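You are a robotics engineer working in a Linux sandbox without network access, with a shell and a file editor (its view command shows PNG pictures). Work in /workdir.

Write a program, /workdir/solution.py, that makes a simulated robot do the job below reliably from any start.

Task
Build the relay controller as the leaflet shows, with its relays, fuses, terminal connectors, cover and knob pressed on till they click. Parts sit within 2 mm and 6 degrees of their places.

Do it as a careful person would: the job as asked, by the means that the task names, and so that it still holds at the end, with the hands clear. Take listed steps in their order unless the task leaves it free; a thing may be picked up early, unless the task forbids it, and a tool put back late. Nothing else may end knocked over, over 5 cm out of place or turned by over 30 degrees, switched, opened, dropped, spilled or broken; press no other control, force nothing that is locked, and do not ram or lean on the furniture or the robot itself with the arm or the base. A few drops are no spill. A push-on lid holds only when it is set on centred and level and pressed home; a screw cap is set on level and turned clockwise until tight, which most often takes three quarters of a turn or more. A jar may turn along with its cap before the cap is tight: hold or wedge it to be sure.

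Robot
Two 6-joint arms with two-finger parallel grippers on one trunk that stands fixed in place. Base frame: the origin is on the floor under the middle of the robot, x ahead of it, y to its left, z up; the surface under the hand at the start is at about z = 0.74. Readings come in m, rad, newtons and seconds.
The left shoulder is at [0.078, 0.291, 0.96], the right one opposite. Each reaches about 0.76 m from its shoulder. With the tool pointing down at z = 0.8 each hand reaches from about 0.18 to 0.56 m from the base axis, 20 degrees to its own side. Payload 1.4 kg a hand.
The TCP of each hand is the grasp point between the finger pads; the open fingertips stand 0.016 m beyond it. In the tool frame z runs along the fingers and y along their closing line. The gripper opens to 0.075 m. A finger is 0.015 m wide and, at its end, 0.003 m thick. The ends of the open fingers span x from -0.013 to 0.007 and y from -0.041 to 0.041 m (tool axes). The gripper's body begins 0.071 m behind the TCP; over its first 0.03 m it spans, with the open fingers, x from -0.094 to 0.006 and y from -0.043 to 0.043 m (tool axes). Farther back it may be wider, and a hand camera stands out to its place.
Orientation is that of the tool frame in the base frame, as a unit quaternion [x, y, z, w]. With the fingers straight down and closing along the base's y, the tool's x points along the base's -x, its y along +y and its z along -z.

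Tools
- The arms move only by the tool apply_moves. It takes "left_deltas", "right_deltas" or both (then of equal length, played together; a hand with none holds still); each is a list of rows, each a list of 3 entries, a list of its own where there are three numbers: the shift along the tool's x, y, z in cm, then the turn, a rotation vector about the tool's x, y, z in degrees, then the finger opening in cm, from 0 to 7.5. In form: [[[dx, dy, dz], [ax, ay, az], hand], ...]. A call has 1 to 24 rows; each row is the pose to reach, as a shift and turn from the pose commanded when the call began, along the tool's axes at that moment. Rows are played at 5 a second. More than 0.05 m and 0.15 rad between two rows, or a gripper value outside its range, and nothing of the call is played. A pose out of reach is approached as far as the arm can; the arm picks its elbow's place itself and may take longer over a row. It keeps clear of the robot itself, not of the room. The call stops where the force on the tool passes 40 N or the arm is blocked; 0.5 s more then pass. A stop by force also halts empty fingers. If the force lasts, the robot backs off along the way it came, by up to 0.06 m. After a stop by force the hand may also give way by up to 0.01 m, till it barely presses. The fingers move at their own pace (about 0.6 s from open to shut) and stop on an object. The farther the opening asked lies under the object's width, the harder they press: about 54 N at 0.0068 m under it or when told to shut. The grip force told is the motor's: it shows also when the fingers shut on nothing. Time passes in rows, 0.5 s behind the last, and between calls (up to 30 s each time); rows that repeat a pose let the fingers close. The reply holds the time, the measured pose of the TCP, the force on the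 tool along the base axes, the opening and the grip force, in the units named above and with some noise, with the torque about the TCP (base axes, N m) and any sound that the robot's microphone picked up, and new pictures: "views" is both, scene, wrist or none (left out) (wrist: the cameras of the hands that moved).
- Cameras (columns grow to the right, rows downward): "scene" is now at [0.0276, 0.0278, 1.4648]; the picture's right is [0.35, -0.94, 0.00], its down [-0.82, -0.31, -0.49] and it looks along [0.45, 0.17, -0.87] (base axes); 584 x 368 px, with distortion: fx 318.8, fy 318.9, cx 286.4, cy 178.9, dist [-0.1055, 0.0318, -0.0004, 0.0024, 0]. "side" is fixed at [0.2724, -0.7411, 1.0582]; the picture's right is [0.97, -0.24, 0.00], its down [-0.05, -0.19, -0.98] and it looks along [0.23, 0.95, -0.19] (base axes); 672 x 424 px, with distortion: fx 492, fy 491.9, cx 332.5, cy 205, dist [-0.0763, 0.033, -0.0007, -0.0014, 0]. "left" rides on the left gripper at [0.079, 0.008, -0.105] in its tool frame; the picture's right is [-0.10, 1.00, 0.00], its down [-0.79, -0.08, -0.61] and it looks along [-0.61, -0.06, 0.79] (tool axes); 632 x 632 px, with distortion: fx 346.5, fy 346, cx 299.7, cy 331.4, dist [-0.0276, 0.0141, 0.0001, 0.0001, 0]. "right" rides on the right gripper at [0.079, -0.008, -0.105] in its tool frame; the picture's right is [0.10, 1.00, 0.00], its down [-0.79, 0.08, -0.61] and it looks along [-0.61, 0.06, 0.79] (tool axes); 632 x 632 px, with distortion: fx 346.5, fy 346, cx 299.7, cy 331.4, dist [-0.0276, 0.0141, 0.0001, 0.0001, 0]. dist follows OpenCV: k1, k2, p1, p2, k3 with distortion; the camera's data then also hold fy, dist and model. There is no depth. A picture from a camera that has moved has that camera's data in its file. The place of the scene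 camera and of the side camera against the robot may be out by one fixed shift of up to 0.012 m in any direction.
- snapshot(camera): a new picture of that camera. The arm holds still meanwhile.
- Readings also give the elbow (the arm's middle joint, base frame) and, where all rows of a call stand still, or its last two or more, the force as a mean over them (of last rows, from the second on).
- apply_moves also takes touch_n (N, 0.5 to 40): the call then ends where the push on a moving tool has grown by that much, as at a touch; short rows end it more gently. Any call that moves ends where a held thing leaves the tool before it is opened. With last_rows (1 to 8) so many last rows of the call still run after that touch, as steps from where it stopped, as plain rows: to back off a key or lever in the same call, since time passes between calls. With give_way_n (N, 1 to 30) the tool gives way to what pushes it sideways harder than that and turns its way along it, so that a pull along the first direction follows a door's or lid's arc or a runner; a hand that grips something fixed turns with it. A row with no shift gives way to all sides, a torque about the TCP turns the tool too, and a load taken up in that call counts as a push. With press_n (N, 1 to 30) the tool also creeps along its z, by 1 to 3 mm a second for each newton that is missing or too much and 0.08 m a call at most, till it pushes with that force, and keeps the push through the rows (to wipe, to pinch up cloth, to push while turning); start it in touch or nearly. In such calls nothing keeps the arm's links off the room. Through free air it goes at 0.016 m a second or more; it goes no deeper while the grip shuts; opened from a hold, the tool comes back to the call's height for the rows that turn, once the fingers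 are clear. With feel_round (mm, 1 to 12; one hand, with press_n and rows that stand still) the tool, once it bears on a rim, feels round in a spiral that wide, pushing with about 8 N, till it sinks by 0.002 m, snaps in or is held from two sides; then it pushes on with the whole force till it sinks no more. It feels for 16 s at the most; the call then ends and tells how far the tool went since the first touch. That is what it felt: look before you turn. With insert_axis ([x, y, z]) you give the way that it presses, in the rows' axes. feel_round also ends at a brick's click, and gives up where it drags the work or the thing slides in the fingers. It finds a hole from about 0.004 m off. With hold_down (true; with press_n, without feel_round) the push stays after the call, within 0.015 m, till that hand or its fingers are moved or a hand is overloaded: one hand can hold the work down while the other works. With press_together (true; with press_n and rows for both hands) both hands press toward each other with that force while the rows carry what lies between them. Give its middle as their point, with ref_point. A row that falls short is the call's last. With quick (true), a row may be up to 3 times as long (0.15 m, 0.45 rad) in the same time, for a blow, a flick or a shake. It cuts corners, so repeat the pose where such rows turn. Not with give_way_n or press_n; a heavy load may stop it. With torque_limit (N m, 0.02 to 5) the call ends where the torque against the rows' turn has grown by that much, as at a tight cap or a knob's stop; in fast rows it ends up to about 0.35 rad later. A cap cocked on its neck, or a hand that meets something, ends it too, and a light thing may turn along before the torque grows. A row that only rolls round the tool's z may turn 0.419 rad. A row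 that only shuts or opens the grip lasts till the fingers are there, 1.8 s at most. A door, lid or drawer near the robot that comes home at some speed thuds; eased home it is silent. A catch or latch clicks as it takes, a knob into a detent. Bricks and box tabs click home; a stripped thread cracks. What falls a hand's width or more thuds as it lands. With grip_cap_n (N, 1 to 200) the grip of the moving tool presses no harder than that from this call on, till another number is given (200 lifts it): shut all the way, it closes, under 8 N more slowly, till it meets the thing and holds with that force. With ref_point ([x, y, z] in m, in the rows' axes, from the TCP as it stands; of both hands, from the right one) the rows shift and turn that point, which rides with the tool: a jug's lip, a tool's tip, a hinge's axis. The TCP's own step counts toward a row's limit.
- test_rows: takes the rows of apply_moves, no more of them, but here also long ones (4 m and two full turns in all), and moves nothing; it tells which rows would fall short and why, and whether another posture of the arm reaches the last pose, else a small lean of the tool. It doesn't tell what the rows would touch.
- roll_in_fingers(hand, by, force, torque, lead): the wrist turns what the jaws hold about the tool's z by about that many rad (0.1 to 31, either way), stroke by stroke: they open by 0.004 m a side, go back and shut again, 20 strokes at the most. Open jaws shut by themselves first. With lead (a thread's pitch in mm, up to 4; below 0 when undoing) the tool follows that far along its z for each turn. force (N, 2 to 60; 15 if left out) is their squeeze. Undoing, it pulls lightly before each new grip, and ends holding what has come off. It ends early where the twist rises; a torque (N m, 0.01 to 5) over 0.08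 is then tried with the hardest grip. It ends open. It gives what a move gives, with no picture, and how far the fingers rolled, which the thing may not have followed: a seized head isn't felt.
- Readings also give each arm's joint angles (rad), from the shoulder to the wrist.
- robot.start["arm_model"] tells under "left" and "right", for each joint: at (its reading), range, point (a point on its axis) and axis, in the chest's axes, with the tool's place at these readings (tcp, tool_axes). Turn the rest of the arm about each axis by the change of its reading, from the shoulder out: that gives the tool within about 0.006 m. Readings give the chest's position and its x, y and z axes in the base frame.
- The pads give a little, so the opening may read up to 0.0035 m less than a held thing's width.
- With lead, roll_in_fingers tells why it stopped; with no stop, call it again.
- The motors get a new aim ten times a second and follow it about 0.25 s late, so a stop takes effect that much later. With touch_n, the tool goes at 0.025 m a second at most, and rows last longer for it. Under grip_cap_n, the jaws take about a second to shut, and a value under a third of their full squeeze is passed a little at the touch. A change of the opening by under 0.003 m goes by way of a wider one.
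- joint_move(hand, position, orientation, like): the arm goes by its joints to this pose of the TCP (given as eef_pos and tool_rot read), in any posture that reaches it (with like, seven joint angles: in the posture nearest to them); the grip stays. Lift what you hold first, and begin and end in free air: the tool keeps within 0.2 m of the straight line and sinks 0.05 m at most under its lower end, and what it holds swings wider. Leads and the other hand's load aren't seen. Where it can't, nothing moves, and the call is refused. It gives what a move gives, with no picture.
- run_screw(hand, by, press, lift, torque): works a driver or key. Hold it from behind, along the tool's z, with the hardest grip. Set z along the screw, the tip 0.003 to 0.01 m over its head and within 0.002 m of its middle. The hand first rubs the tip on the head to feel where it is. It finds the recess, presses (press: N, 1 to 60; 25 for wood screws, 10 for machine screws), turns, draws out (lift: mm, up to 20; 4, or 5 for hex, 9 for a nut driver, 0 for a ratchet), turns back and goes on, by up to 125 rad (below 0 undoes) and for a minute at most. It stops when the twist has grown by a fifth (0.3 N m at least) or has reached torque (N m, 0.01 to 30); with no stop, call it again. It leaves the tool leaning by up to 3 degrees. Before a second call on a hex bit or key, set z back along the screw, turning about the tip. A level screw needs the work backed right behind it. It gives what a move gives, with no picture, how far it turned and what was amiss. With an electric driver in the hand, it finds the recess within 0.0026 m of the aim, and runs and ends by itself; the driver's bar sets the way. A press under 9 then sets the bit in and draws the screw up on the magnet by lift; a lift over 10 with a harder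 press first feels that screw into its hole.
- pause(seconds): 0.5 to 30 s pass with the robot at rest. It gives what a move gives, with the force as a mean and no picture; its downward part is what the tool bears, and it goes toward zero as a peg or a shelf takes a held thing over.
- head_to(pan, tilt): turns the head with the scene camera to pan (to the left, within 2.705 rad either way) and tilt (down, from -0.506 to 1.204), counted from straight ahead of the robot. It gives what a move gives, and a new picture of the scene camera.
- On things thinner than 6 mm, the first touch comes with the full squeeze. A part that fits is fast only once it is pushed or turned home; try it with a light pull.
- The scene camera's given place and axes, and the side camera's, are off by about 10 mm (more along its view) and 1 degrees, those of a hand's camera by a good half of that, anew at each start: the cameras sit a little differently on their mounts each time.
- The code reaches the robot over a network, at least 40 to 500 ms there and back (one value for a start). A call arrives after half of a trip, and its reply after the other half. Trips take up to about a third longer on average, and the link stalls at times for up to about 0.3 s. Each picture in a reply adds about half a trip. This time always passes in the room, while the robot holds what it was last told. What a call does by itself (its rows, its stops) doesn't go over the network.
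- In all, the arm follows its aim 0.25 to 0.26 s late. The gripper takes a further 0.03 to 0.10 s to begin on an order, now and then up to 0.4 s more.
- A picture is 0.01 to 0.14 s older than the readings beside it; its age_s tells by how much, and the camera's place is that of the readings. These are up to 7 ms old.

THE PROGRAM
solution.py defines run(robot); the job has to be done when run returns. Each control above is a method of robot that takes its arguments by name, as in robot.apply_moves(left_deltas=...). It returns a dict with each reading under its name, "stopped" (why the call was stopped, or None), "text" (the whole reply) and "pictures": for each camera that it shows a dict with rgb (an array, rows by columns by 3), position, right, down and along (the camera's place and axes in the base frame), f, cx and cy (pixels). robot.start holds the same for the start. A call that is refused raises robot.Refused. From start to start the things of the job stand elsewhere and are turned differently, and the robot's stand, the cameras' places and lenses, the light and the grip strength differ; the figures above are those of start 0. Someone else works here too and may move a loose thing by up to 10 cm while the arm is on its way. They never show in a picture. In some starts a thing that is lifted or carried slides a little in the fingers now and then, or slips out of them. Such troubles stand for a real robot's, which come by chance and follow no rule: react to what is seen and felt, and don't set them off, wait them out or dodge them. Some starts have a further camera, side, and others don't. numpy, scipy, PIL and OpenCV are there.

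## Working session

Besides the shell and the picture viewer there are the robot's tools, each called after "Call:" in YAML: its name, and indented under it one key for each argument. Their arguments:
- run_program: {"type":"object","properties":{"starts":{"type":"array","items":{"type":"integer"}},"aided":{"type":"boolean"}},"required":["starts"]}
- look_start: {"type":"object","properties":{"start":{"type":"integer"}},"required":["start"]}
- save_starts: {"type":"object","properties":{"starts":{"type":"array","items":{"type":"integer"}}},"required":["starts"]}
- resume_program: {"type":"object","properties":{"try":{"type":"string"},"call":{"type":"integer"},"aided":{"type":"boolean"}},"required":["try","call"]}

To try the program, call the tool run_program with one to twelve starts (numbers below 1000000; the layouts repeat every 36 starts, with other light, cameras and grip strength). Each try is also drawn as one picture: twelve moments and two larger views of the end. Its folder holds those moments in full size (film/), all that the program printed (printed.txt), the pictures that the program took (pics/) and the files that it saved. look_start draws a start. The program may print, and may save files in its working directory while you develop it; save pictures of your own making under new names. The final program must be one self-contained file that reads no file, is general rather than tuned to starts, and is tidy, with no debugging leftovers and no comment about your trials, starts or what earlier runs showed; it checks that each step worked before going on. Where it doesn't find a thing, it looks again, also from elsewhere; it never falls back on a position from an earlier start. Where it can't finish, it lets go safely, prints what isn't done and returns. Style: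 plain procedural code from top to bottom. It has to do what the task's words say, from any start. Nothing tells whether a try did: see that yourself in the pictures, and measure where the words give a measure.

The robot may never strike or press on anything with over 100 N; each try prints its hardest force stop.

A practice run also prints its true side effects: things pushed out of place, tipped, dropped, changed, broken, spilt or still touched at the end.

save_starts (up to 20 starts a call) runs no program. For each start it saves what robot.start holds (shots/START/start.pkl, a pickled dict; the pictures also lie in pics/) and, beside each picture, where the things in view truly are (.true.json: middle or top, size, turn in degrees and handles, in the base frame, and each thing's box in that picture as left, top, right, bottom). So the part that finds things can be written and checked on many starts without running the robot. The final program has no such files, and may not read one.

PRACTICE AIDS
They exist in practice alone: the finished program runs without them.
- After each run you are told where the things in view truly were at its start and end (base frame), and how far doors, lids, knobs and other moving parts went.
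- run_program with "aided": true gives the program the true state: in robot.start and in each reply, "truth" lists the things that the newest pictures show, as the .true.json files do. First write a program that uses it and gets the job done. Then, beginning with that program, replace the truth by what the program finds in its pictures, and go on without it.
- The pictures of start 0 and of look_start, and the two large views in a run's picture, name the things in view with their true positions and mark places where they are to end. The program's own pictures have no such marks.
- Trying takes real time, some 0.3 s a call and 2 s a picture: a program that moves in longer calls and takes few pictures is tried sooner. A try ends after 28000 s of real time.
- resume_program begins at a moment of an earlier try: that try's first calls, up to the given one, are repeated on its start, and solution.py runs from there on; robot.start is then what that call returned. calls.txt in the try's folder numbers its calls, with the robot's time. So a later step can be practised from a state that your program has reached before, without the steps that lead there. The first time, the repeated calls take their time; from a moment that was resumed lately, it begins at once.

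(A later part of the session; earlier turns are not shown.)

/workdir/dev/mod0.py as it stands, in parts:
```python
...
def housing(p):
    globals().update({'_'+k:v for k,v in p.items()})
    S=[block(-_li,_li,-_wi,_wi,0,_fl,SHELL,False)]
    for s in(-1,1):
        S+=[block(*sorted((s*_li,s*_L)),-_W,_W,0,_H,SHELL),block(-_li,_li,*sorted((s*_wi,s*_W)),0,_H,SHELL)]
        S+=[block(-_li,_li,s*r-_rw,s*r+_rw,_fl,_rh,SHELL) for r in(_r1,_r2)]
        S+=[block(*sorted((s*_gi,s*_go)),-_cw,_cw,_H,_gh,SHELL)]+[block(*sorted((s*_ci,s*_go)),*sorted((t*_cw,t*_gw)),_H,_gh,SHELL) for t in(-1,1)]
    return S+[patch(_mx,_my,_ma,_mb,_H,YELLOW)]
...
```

```bash
cd /workdir && export OMP_NUM_THREADS=1 && ls runs/059_start353 runs/059_start353/film | tr '\n' ' '; echo; sed -n '/^STEPS/,/^$/p' solution.py; grep -v "apply_moves$\|snapshot$" runs/059_start353/calls.txt | head -5; cmp solution.py runs/059_start356/solution.py && echo same
```

```text
runs/059_start353: calls.txt film film.png pics printed.txt solution.py  runs/059_start353/film: 00_0s.png 01_52s.png 02_99s.png 03_141s.png 04_227s.png 05_352s.png 06_540s.png 07_705s.png 08_873s.png 09_1022s.png 10_1264s.png 11_1552s.png 
STEPS = [
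    [("board", seat_at(0, 0, 0))],
    [("relay", seat_at(x, 0, 1)) for x in (-66, -45, -24, -3)],
    [("yellow fuse", seat_at(20, 0, 1, 0, 180)), ("red fuse", seat_at(37, 0, 1, 0, 180))],
    [("green connector", seat_at(x, -41, 0.7)) for x in (-46, 0, 46)],
    [("grey connector", seat_at(30, 41, 0.7, 180)), ("orange connector", seat_at(-46, 41, 0.7, 180))],
    [("cover", seat_at(0, 0, 5.4))],
    [("knob", seat_at(63, 0, 43, 0, 15))],
]

5 9.5 s head_to
44 93.8 s head_to
same
```

View /workdir/runs/059_start353/film.png

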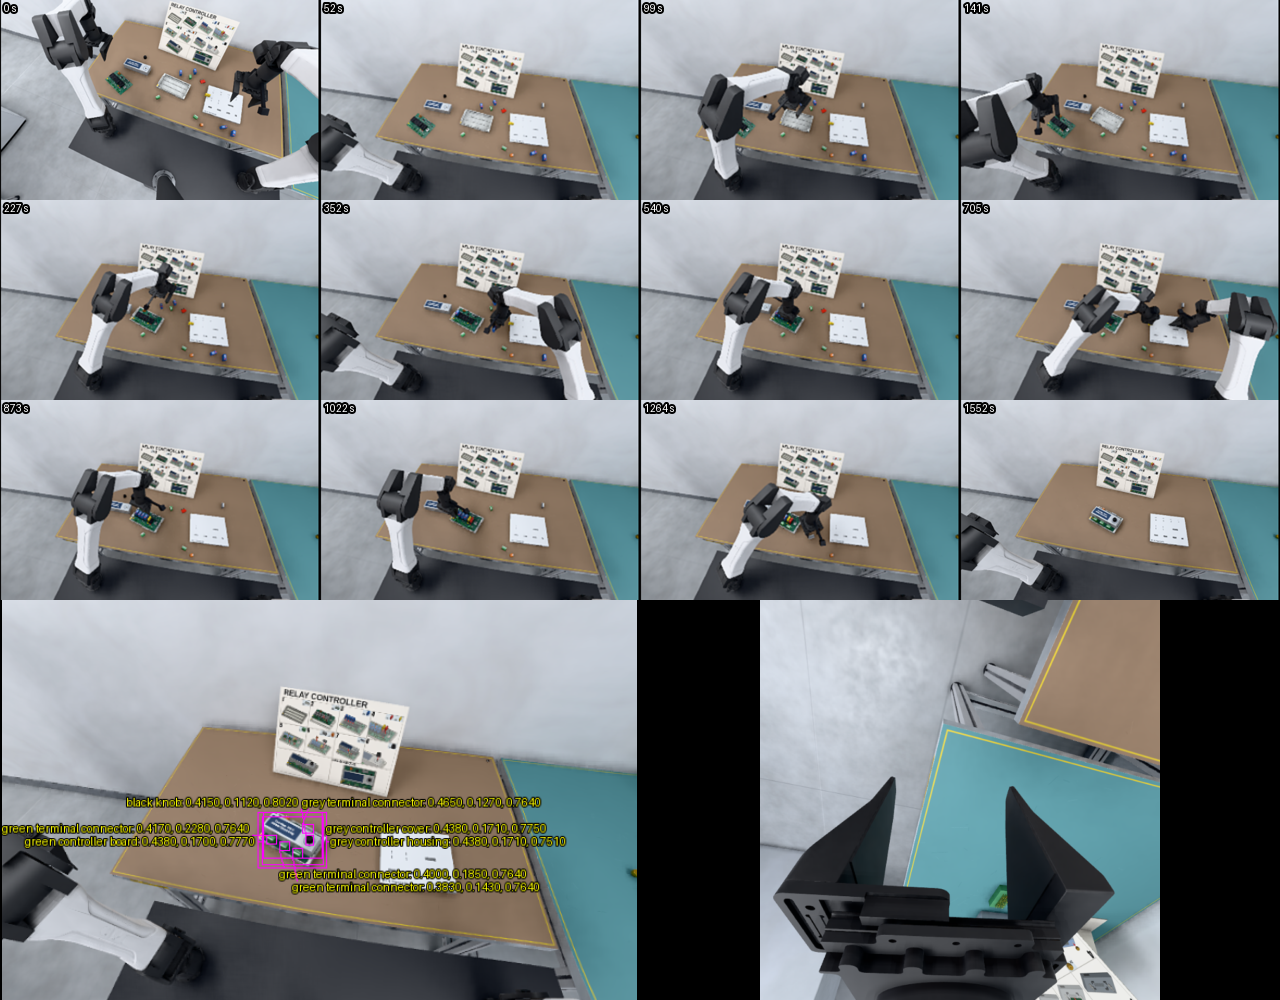

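```bash
cd /workdir; ls pics | head -30; ls runs | head -12 | tr '\n' ' '; ls runs/001*/pics runs/002*/pics 2>/dev/null | head -40 | tr '\n' ' '
```

```text
002_start1 004_start0 005_start24 005_start7 006_start7 007_start14 007_start24 007_start30 008_start0 008_start24 009_start24 010_start24 runs/002_start1/pics: 000_left.json 000_left.png 000_right.json 000_right.png 000_scene.json 000_scene.png 000_side.json 000_side.png 
```

```bash
cd /workdir && cat > /tmp/meas.py <<'E'
import numpy as np
# start: housing(x,y,yaw); board; 4 relays; yellow; red; 3 green; orange; grey; cover; knob  (mm, from the run's end lists)
D={
345:"390 239 78;390 239 78;389 236 77;376 175 78;384 216 77;380 195 78;394 259 -102;398 275 -102;439 275 78;420 186 78;430 231 78;340 203 78;356 277 77;390 239 78;403 301 0",
346:"453 230 -102;453 230 -102;467 294 -102;458 253 -102;462 274 -103;453 232 -102;448 210 78;445 194 78;422 283 -103;413 238 -102;403 193 -102;503 266 -102;487 192 -102;453 230 -102;440 168 0",
347:"373 568 131;373 568 131;375 565 131;416 519 131;403 534 131;389 550 131;360 583 -49;348 595 -49;404 595 131;434 560 132;373 629 131;373 506 131;322 563 131;373 568 131;331 615 0",
348:"421 316 -89;421 315 -89;421 361 -89;421 340 -89;420 381 -89;421 319 -89;422 295 91;422 278 91;380 361 -89;380 315 -89;381 269 -89;462 362 -89;463 286 -89;421 316 -89;423 252 0",
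349:"374 597 136;374 598 136;407 566 136;392 581 136;421 552 136;377 595 135;360 612 -44;348 623 -44;370 659 136;403 627 136;436 595 135;379 536 135;324 589 135;374 597 136;329 641 0",
350:"411 299 -90;411 299 -91;411 323 -91;411 344 -90;411 302 -91;411 365 -91;410 279 89;411 262 89;370 345 -91;370 299 -91;369 253 -91;452 344 -91;451 268 -91;411 299 -90;410 236 0",
351:"373 300 -90;373 300 -90;373 324 -90;373 366 -90;373 303 -90;373 346 -90;373 280 90;373 263 90;332 346 -90;332 254 -90;332 300 -90;414 346 -90;414 270 -90;373 300 -90;373 237 0",
352:"439 272 -94;439 272 -94;443 317 -95;441 296 -95;440 275 -95;444 337 -94;438 252 86;437 235 86;402 321 -94;398 275 -94;395 229 -94;483 315 -95;478 239 -94;439 272 -94;435 209 0",
353:"438 171 -112;438 170 -112;462 231 -112;447 193 -112;455 212 -112;439 173 -112;431 152 -112;424 136 68;417 228 -112;400 185 -112;383 143 -111;493 198 -112;465 127 -112;438 171 -112;415 112 0",
354:"326 583 139;326 582 139;360 552 139;376 538 139;345 566 139;329 580 139;311 595 -41;299 607 -41;388 583 138;354 613 139;319 643 138;334 521 139;277 571 139;326 583 139;279 624 0",
355:"415 245 80;415 245 80;407 200 79;403 180 80;414 241 79;410 221 79;418 264 -100;421 281 -100;455 237 80;463 282 80;447 192 80;366 207 80;380 281 80;415 245 80;426 307 0",
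356:"460 189 74;460 189 74;441 125 73;459 186 73;453 166 73;447 145 73;466 208 -106;471 224 -106;500 177 74;487 133 74;513 221 74;408 156 74;429 229 73;460 189 74;478 249 0"}
R=[(-66,0),(-45,0),(-24,0),(-3,0)];G=[(-46,-41),(0,-41),(46,-41)]
S=[[(0,0)],R,R,R,R,[(20,0)],[(37,0)],G,G,G,[(-46,41)],[(30,41)],[(0,0)],[(63,0)]]
for k,s in D.items():
    P=np.array([r.split() for r in s.split(';')],float);a=np.radians(P[0,2]);M=np.array([[np.cos(a),np.sin(a)],[-np.sin(a),np.cos(a)]])
    L=(P[1:,:2]-P[0,:2])@M.T;e=[np.linalg.norm(np.array(c)-l,axis=1) for c,l in zip(S,L)]
    used={c[x.argmin()]+(i in(0,12),i==12) for i,(c,x) in enumerate(zip(S,e))}
    d=(P[1:-1,2]-P[0,2]+180)%360-180;d[5:7]=(d[5:7]+90)%180-90
    print(k,'worst mm %.1f'%max(x.min() for x in e),'worst deg %.0f'%abs(d).max(),'places',len(used))
E
python /tmp/meas.py
```

```text
345 worst mm 1.1 worst deg 1 places 14
346 worst mm 1.1 worst deg 1 places 14
347 worst mm 1.2 worst deg 1 places 14
348 worst mm 1.4 worst deg 0 places 14
349 worst mm 1.2 worst deg 1 places 14
350 worst mm 1.4 worst deg 1 places 14
351 worst mm 1.0 worst deg 0 places 14
352 worst mm 0.9 worst deg 1 places 14
353 worst mm 1.4 worst deg 1 places 14
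354 worst mm 1.7 worst deg 1 places 14
355 worst mm 1.2 worst deg 1 places 14
356 worst mm 1.3 worst deg 1 places 14
```

```bash
cd /workdir && for d in runs/059_start*; do echo -n "$(basename $d): "; grep head_to $d/calls.txt | awk '{printf "%s@%ds ", $1, $2}'; echo; done; cat tools/pics.py | head -20; ls runs/059_start347/pics | sed -n '1,12p' | tr '\n' ' '; python - <<'E'
import cv2,glob
im=cv2.imread(sorted(glob.glob('/workdir/runs/059_start353/film/11*'))[0]);print(im.shape)
E
ls runs/004_start0/pics | grep png | tr '\n' ' ' | cut -c1-600
```

```text
059_start345: 5@10s 45@104s 
059_start346: 5@9s 43@95s 236@451s 
059_start347: 5@12s 41@109s 574@1298s 
059_start348: 5@9s 44@100s 
059_start349: 5@10s 44@93s 
059_start350: 5@12s 41@106s 
059_start351: 5@10s 41@90s 
059_start352: 5@9s 43@90s 
059_start353: 5@9s 44@93s 
059_start354: 5@11s 41@107s 
059_start355: 5@10s 41@96s 
059_start356: 5@11s 42@102s 532@1177s 
import sys,cv2,numpy as np,glob
run=sys.argv[1];ims=[]
for n in sys.argv[2:]:
    f=sorted(glob.glob(f'/workdir/runs/{run}/pics/{int(n):03d}_*.png'))[0]
    im=cv2.imread(f)
    if 'scene' not in f: im=im[::-1,::-1].copy()
    im=cv2.resize(im,(400,400*im.shape[0]//im.shape[1]),interpolation=cv2.INTER_AREA);c=np.zeros((400,400,3),np.uint8);c[:im.shape[0]]=im
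    cv2.putText(c,n,(5,20),0,.7,(0,255,255),2);ims.append(c)
while len(ims)%4: ims.append(ims[0]*0)
cv2.imwrite('/workdir/v.png',np.vstack([np.hstack(ims[i:i+4]) for i in range(0,len(ims),4)]))
000_left.json 000_left.png 000_right.json 000_right.png 000_scene.json 000_scene.png 000_side.json 000_side.png 002_left.json 002_left.png 005_right.json 005_right.png (400, 640, 3)
000_left.png 000_right.png 000_scene.png 000_side.png 002_left.png 004_right.png 010_right.png 011_scene.png 015_left.png 017_left.png 
```

```bash
cd /workdir && python - <<'E'
import cv2,glob,numpy as np
rows=[]
for run,n in (('346',236),('347',574),('356',532)):
    fs=sorted(glob.glob(f'runs/059_start{run}/pics/*.png'));ns=[int(f.split('/')[-1].split('_')[0]) for f in fs]
    i=ns.index(n) if n in ns else int(np.searchsorted(ns,n));ims=[]
    for f,k in list(zip(fs,ns))[i-4:i+2]:
        im=cv2.imread(f)
        if 'scene' not in f: im=im[::-1,::-1].copy()
        im=cv2.resize(im,(320,320*im.shape[0]//im.shape[1]),interpolation=cv2.INTER_AREA);c=np.zeros((320,320,3),np.uint8);c[:im.shape[0]]=im
        cv2.putText(c,f'{run}:{k}',(5,20),0,.6,(0,255,255),2);ims.append(c)
    rows.append(np.hstack(ims))
cv2.imwrite('v.png',np.vstack(rows))
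E
cat runs/059_start346/pics/002_left.json | tr -d ' \n' | cut -c1-400
```

```text
{"position":[0.0851,0.4771,1.1058],"right":[-0.9578,0.2876,0.0019],"down":[0.2286,0.7573,0.6117],"along":[0.1745,0.5863,-0.7911],"f":346.5,"cx":299.7,"cy":331.4,"fy":346.0,"dist":[-0.0276,0.0141,0.0001,0.0001,0],"model":"radial","age_s":0.051}
```

View /workdir/v.png

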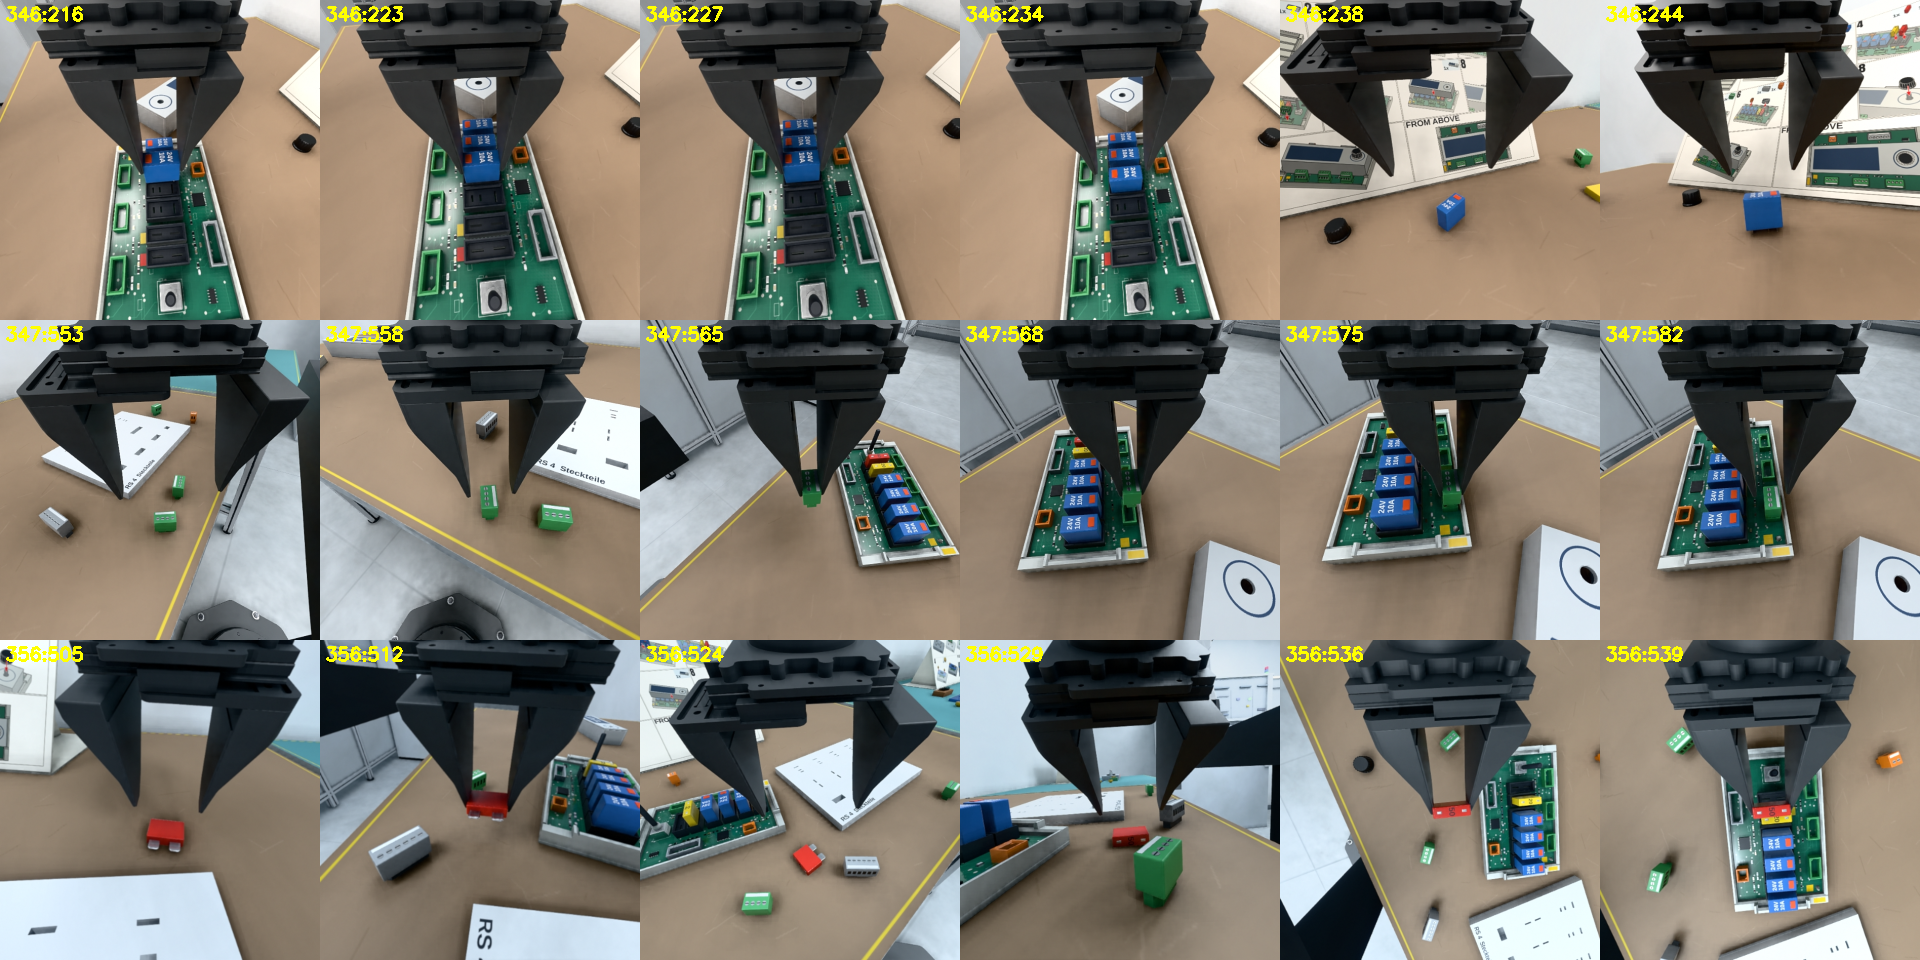

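```bash
cd /workdir && python - <<'E'
import cv2,glob,numpy as np
rows=[]
for run in ('346','347','356'):
    fs=sorted(glob.glob(f'runs/059_start{run}/pics/*.png'));ns=[int(f.split('/')[-1].split('_')[0]) for f in fs]
    i=[k for k,f in enumerate(fs) if 'scene' in f][-1];ims=[]
    for f,k in list(zip(fs,ns))[i-4:i+2]:
        im=cv2.imread(f)
        if 'scene' not in f: im=im[::-1,::-1].copy()
        im=cv2.resize(im,(320,320*im.shape[0]//im.shape[1]),interpolation=cv2.INTER_AREA);c=np.zeros((320,320,3),np.uint8);c[:im.shape[0]]=im
        cv2.putText(c,f'{run}:{k}',(5,20),0,.6,(0,255,255),2);ims.append(c)
    rows.append(np.hstack(ims))
cv2.imwrite('v.png',np.vstack(rows))
im=cv2.imread(glob.glob('runs/059_start346/pics/238_*.png')[0])
E
```

```text
(no output)
```

View /workdir/v.png

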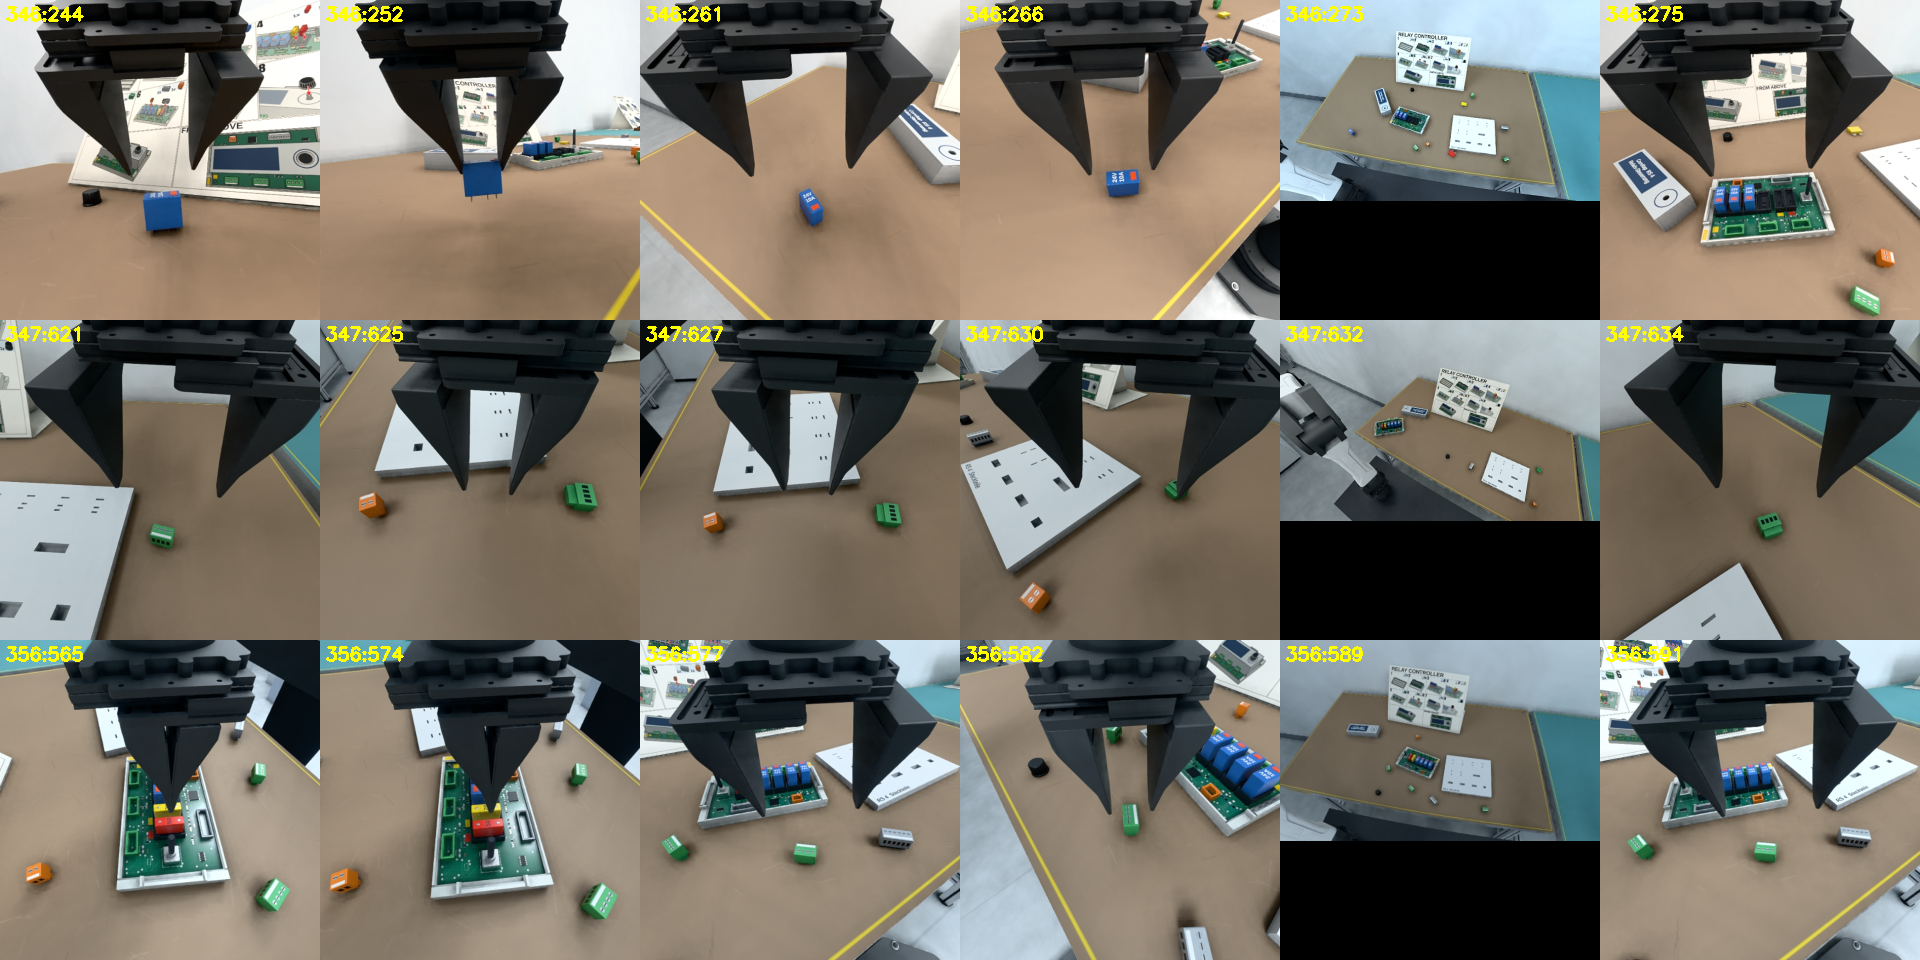

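```bash
cd /workdir && python - <<'E'
import cv2,glob,numpy as np
def tile(f,run,s=150):
    im=cv2.imread(f)
    if 'scene' not in f: im=im[::-1,::-1].copy()
    im=cv2.resize(im,(s,s*im.shape[0]//im.shape[1]),interpolation=cv2.INTER_AREA);c=np.zeros((s,s,3),np.uint8);c[:im.shape[0]]=im
    cv2.putText(c,f"{run}:{f.split('/')[-1].split('_')[0]}",(3,12),0,.4,(0,255,255),1);return c
A,B=[],[]
for run in range(345,357):
    fs=sorted(glob.glob(f'runs/059_start{run}/pics/*.png'),key=lambda f:int(f.split('/')[-1].split('_')[0]))
    i=[k for k,f in enumerate(fs) if 'scene' in f][2]
    A.append(np.hstack([tile(f,run,140) for f in fs[i+1:i+14]]));B.append(np.hstack([tile(f,run,110) for f in fs[-18:]]))
cv2.imwrite('v.png',np.vstack(A));cv2.imwrite('v2.png',np.vstack(B))
ims=[cv2.imread(f) for f in ('runs/004_start0/pics/010_right.png','runs/004_start0/pics/015_left.png','runs/004_start0/pics/017_left.png')]
cv2.imwrite('v3.png',np.hstack([i[::-1,::-1] for i in ims]))
E
```

```text
(no output)
```

View /workdir/v.png

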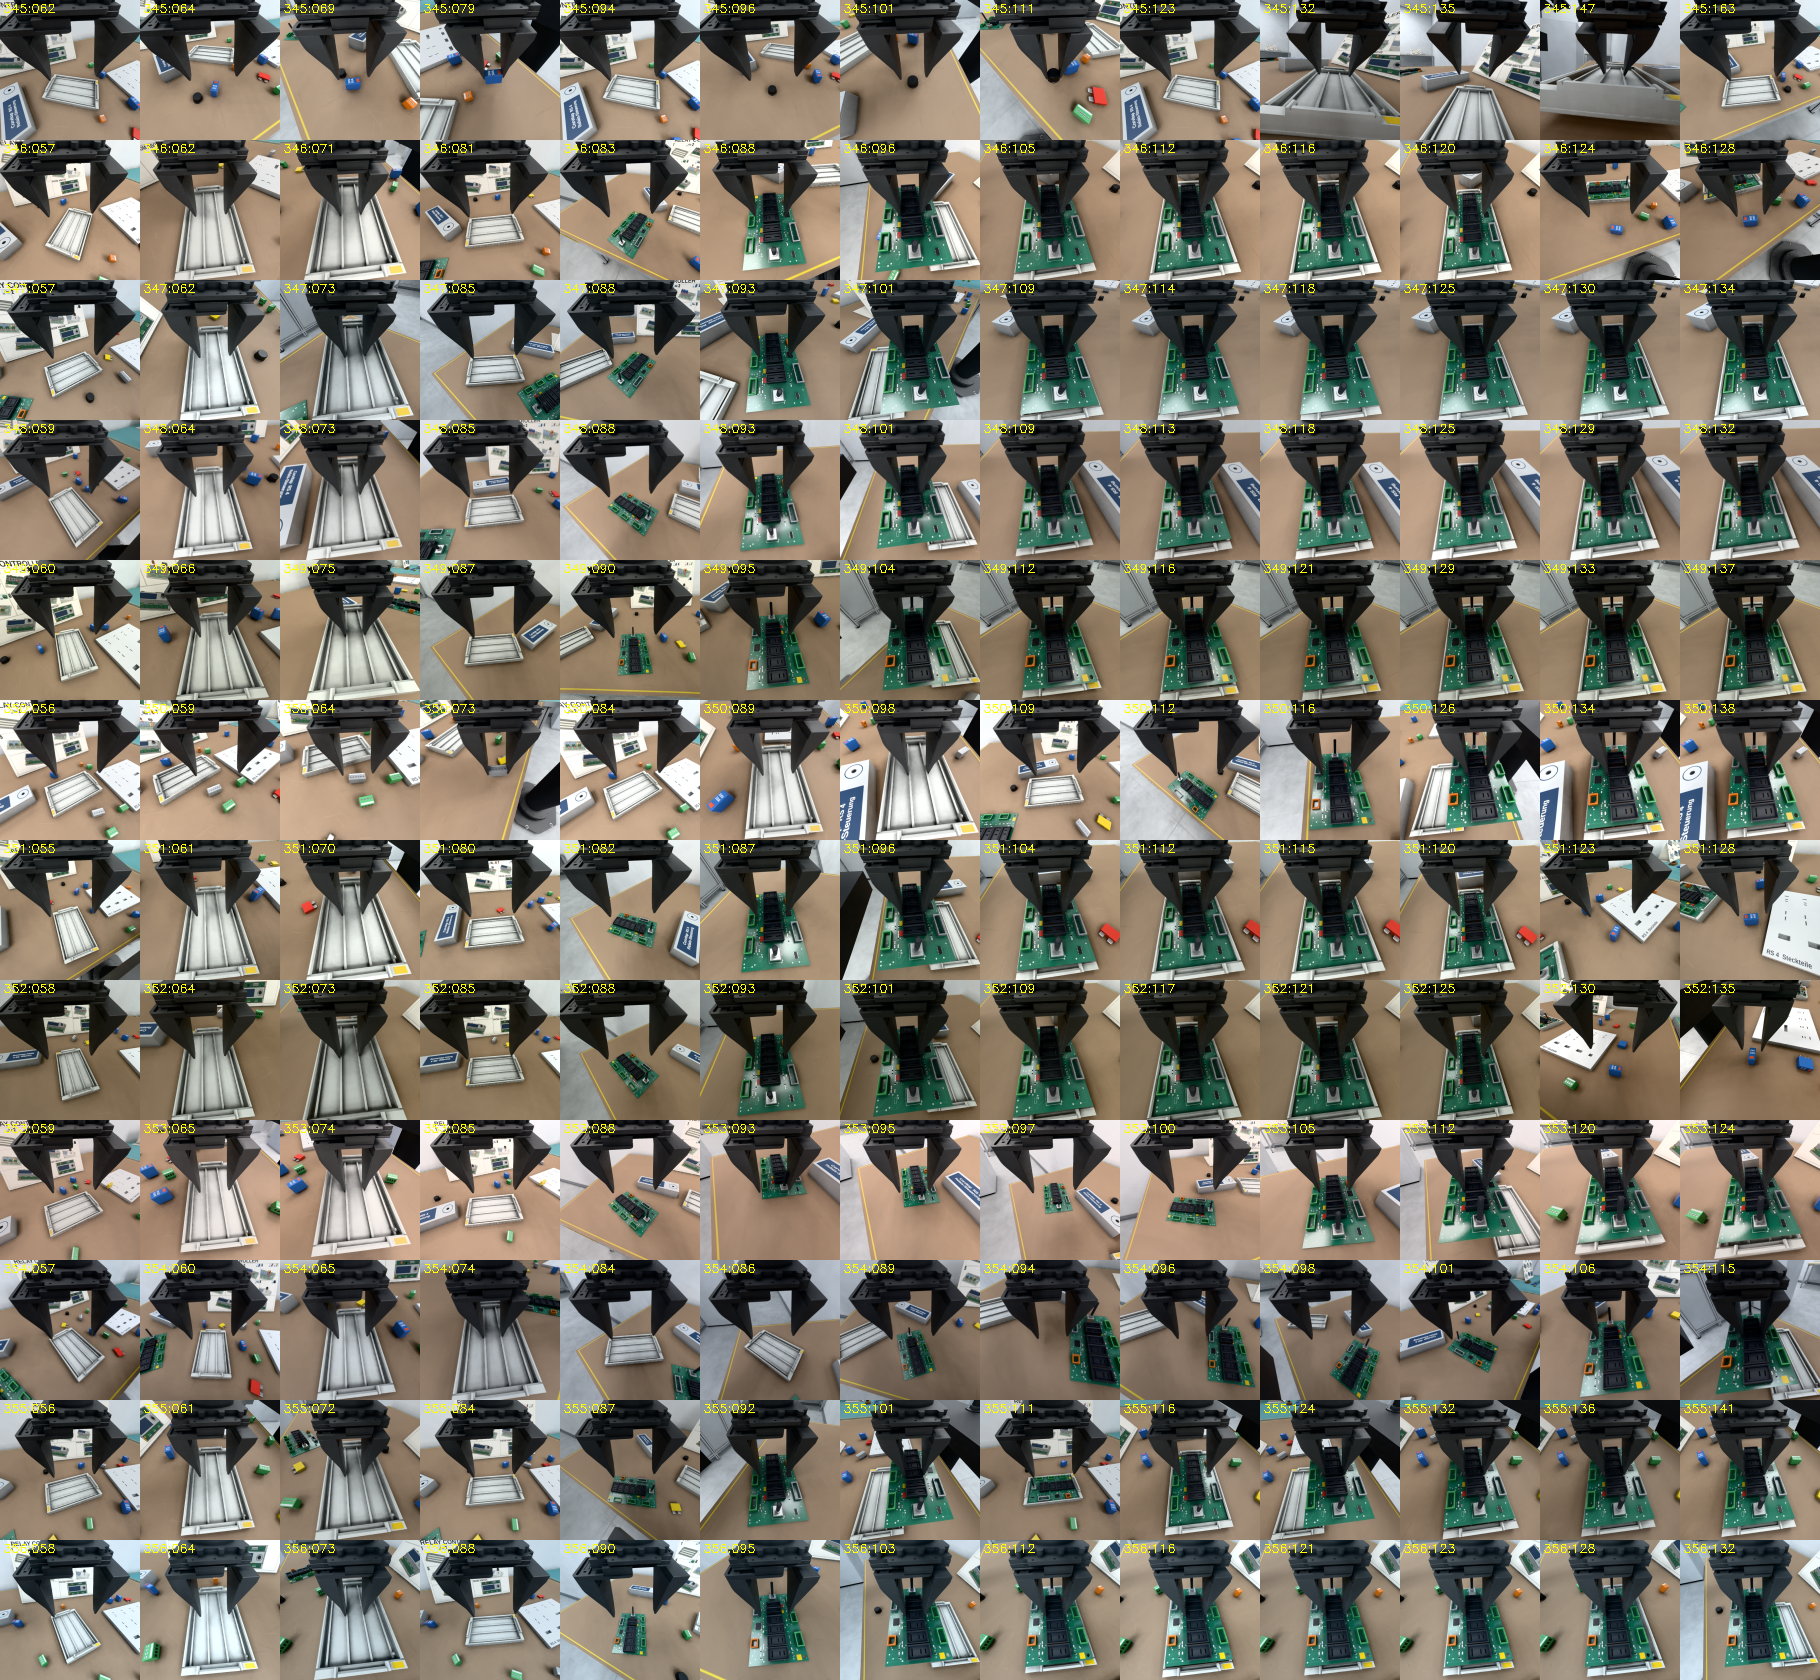

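View /workdir/v2.png

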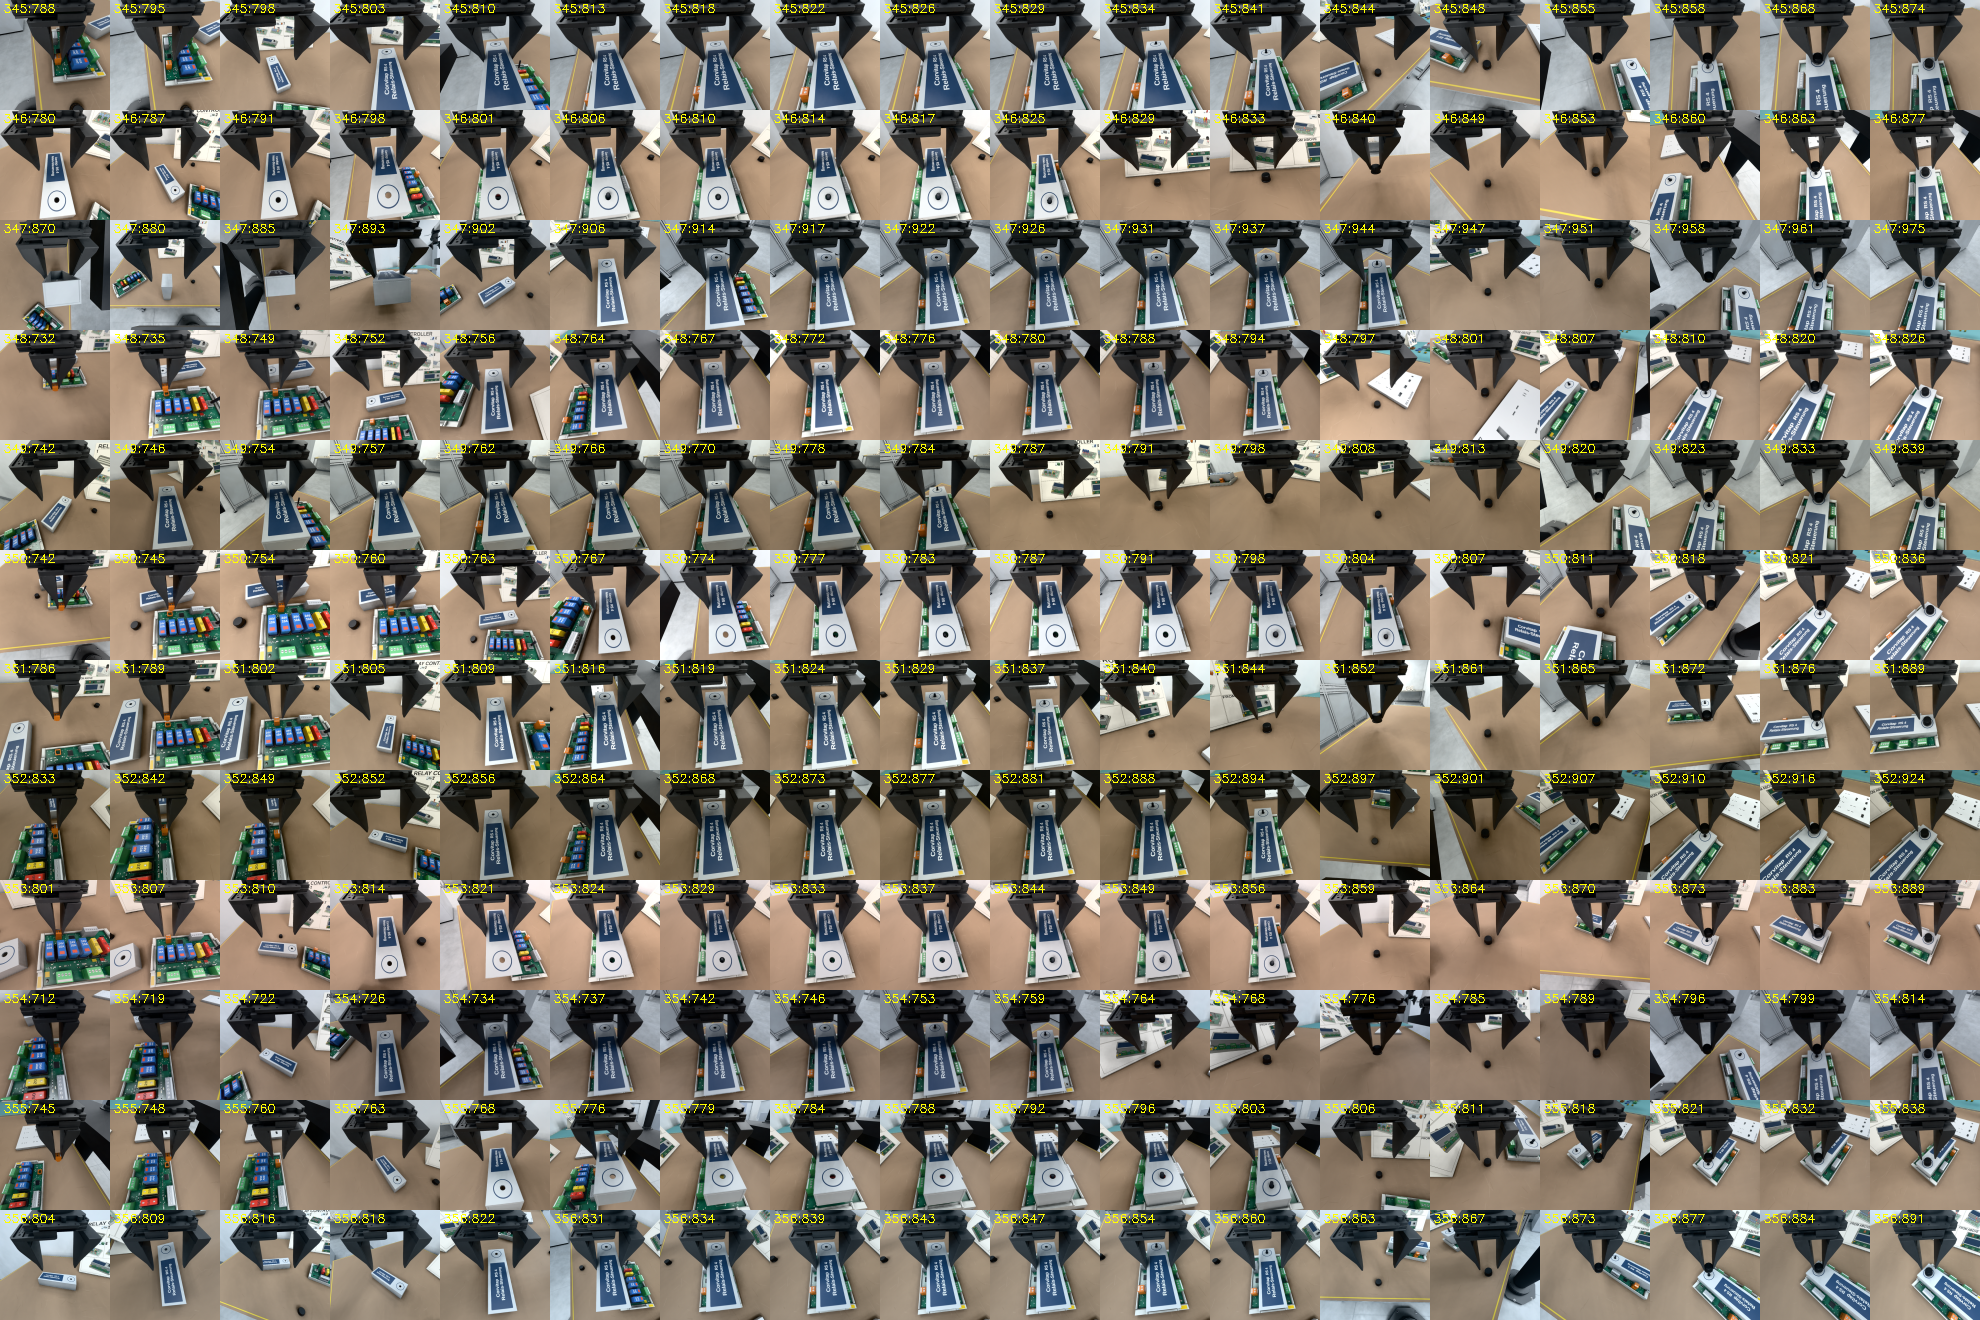

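View /workdir/v3.png

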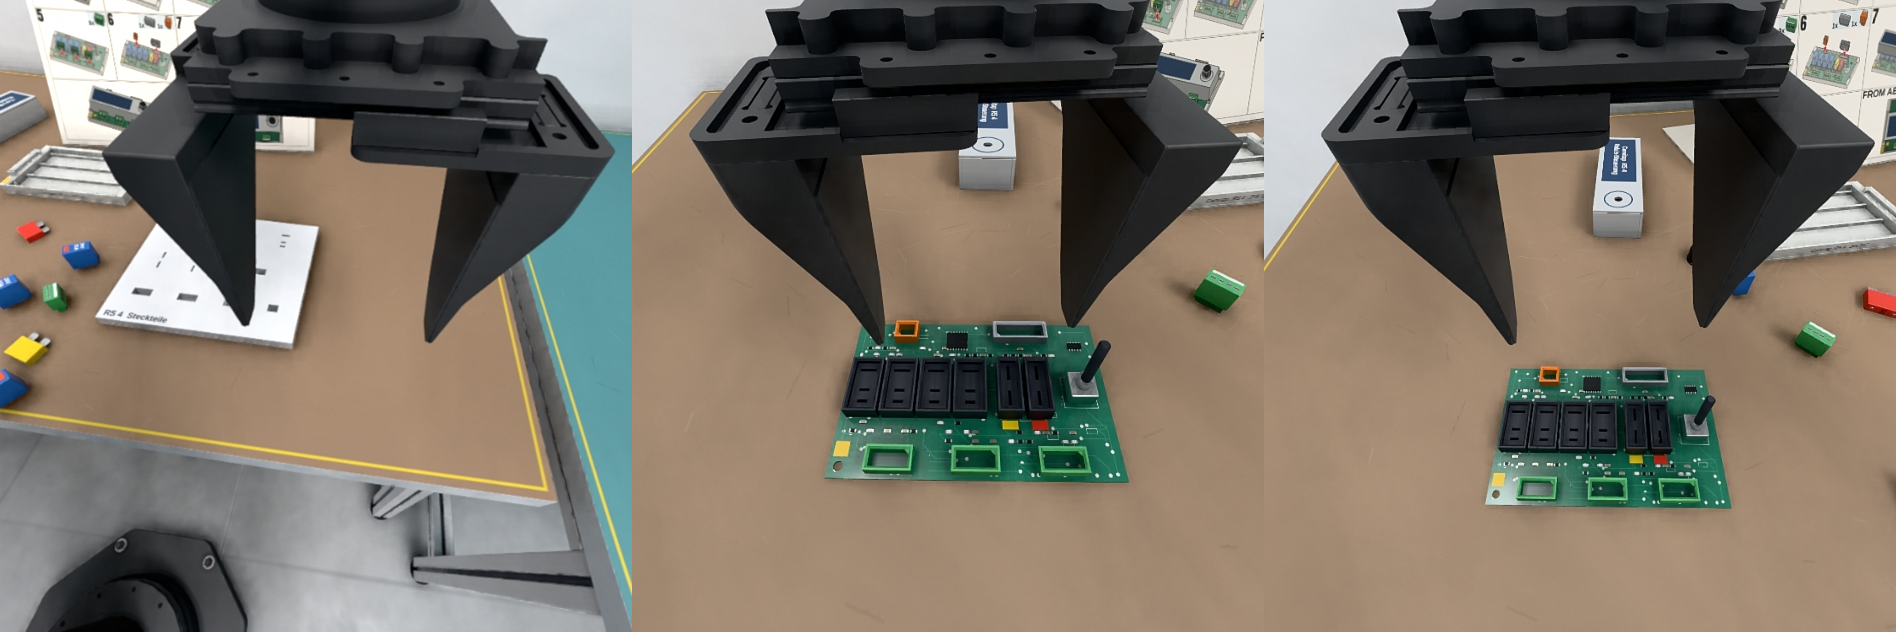

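```bash
cd /workdir && python - <<'E'
import cv2,glob,numpy as np
def tile(f,run,s=230):
    im=cv2.imread(f)
    if 'scene' not in f: im=im[::-1,::-1].copy()
    im=cv2.resize(im,(s,s*im.shape[0]//im.shape[1]),interpolation=cv2.INTER_AREA);c=np.zeros((s,s,3),np.uint8);c[:im.shape[0]]=im
    cv2.putText(c,f"{run}:{f.split('/')[-1].split('_')[0]}",(3,14),0,.5,(0,255,255),1);return c
rows=[]
for run,last in ((346,798),(347,880),(356,831)):
    fs=sorted(glob.glob(f'runs/059_start{run}/pics/*.png'),key=lambda f:int(f.split('/')[-1].split('_')[0]))
    fs=[f for f in fs if int(f.split('/')[-1].split('_')[0])<=last][-7:]
    rows.append(np.hstack([tile(f,run) for f in fs]))
im=cv2.imread(glob.glob('runs/059_start346/pics/244_*.png')[0])[::-1,::-1]
z=cv2.resize(im[0:130,480:632],None,fx=3,fy=3,interpolation=cv2.INTER_CUBIC);r=np.zeros((390,1610,3),np.uint8);r[:,:z.shape[1]]=z
im=cv2.imread(glob.glob('runs/059_start346/pics/244_*.png')[0])[::-1,::-1]
z=cv2.resize(im[150:280,190:320],None,fx=3,fy=3,interpolation=cv2.INTER_CUBIC);r[:,500:500+z.shape[1]]=z
cv2.imwrite('v.png',np.vstack(rows+[r]))
E
```

```text
(no output)
```

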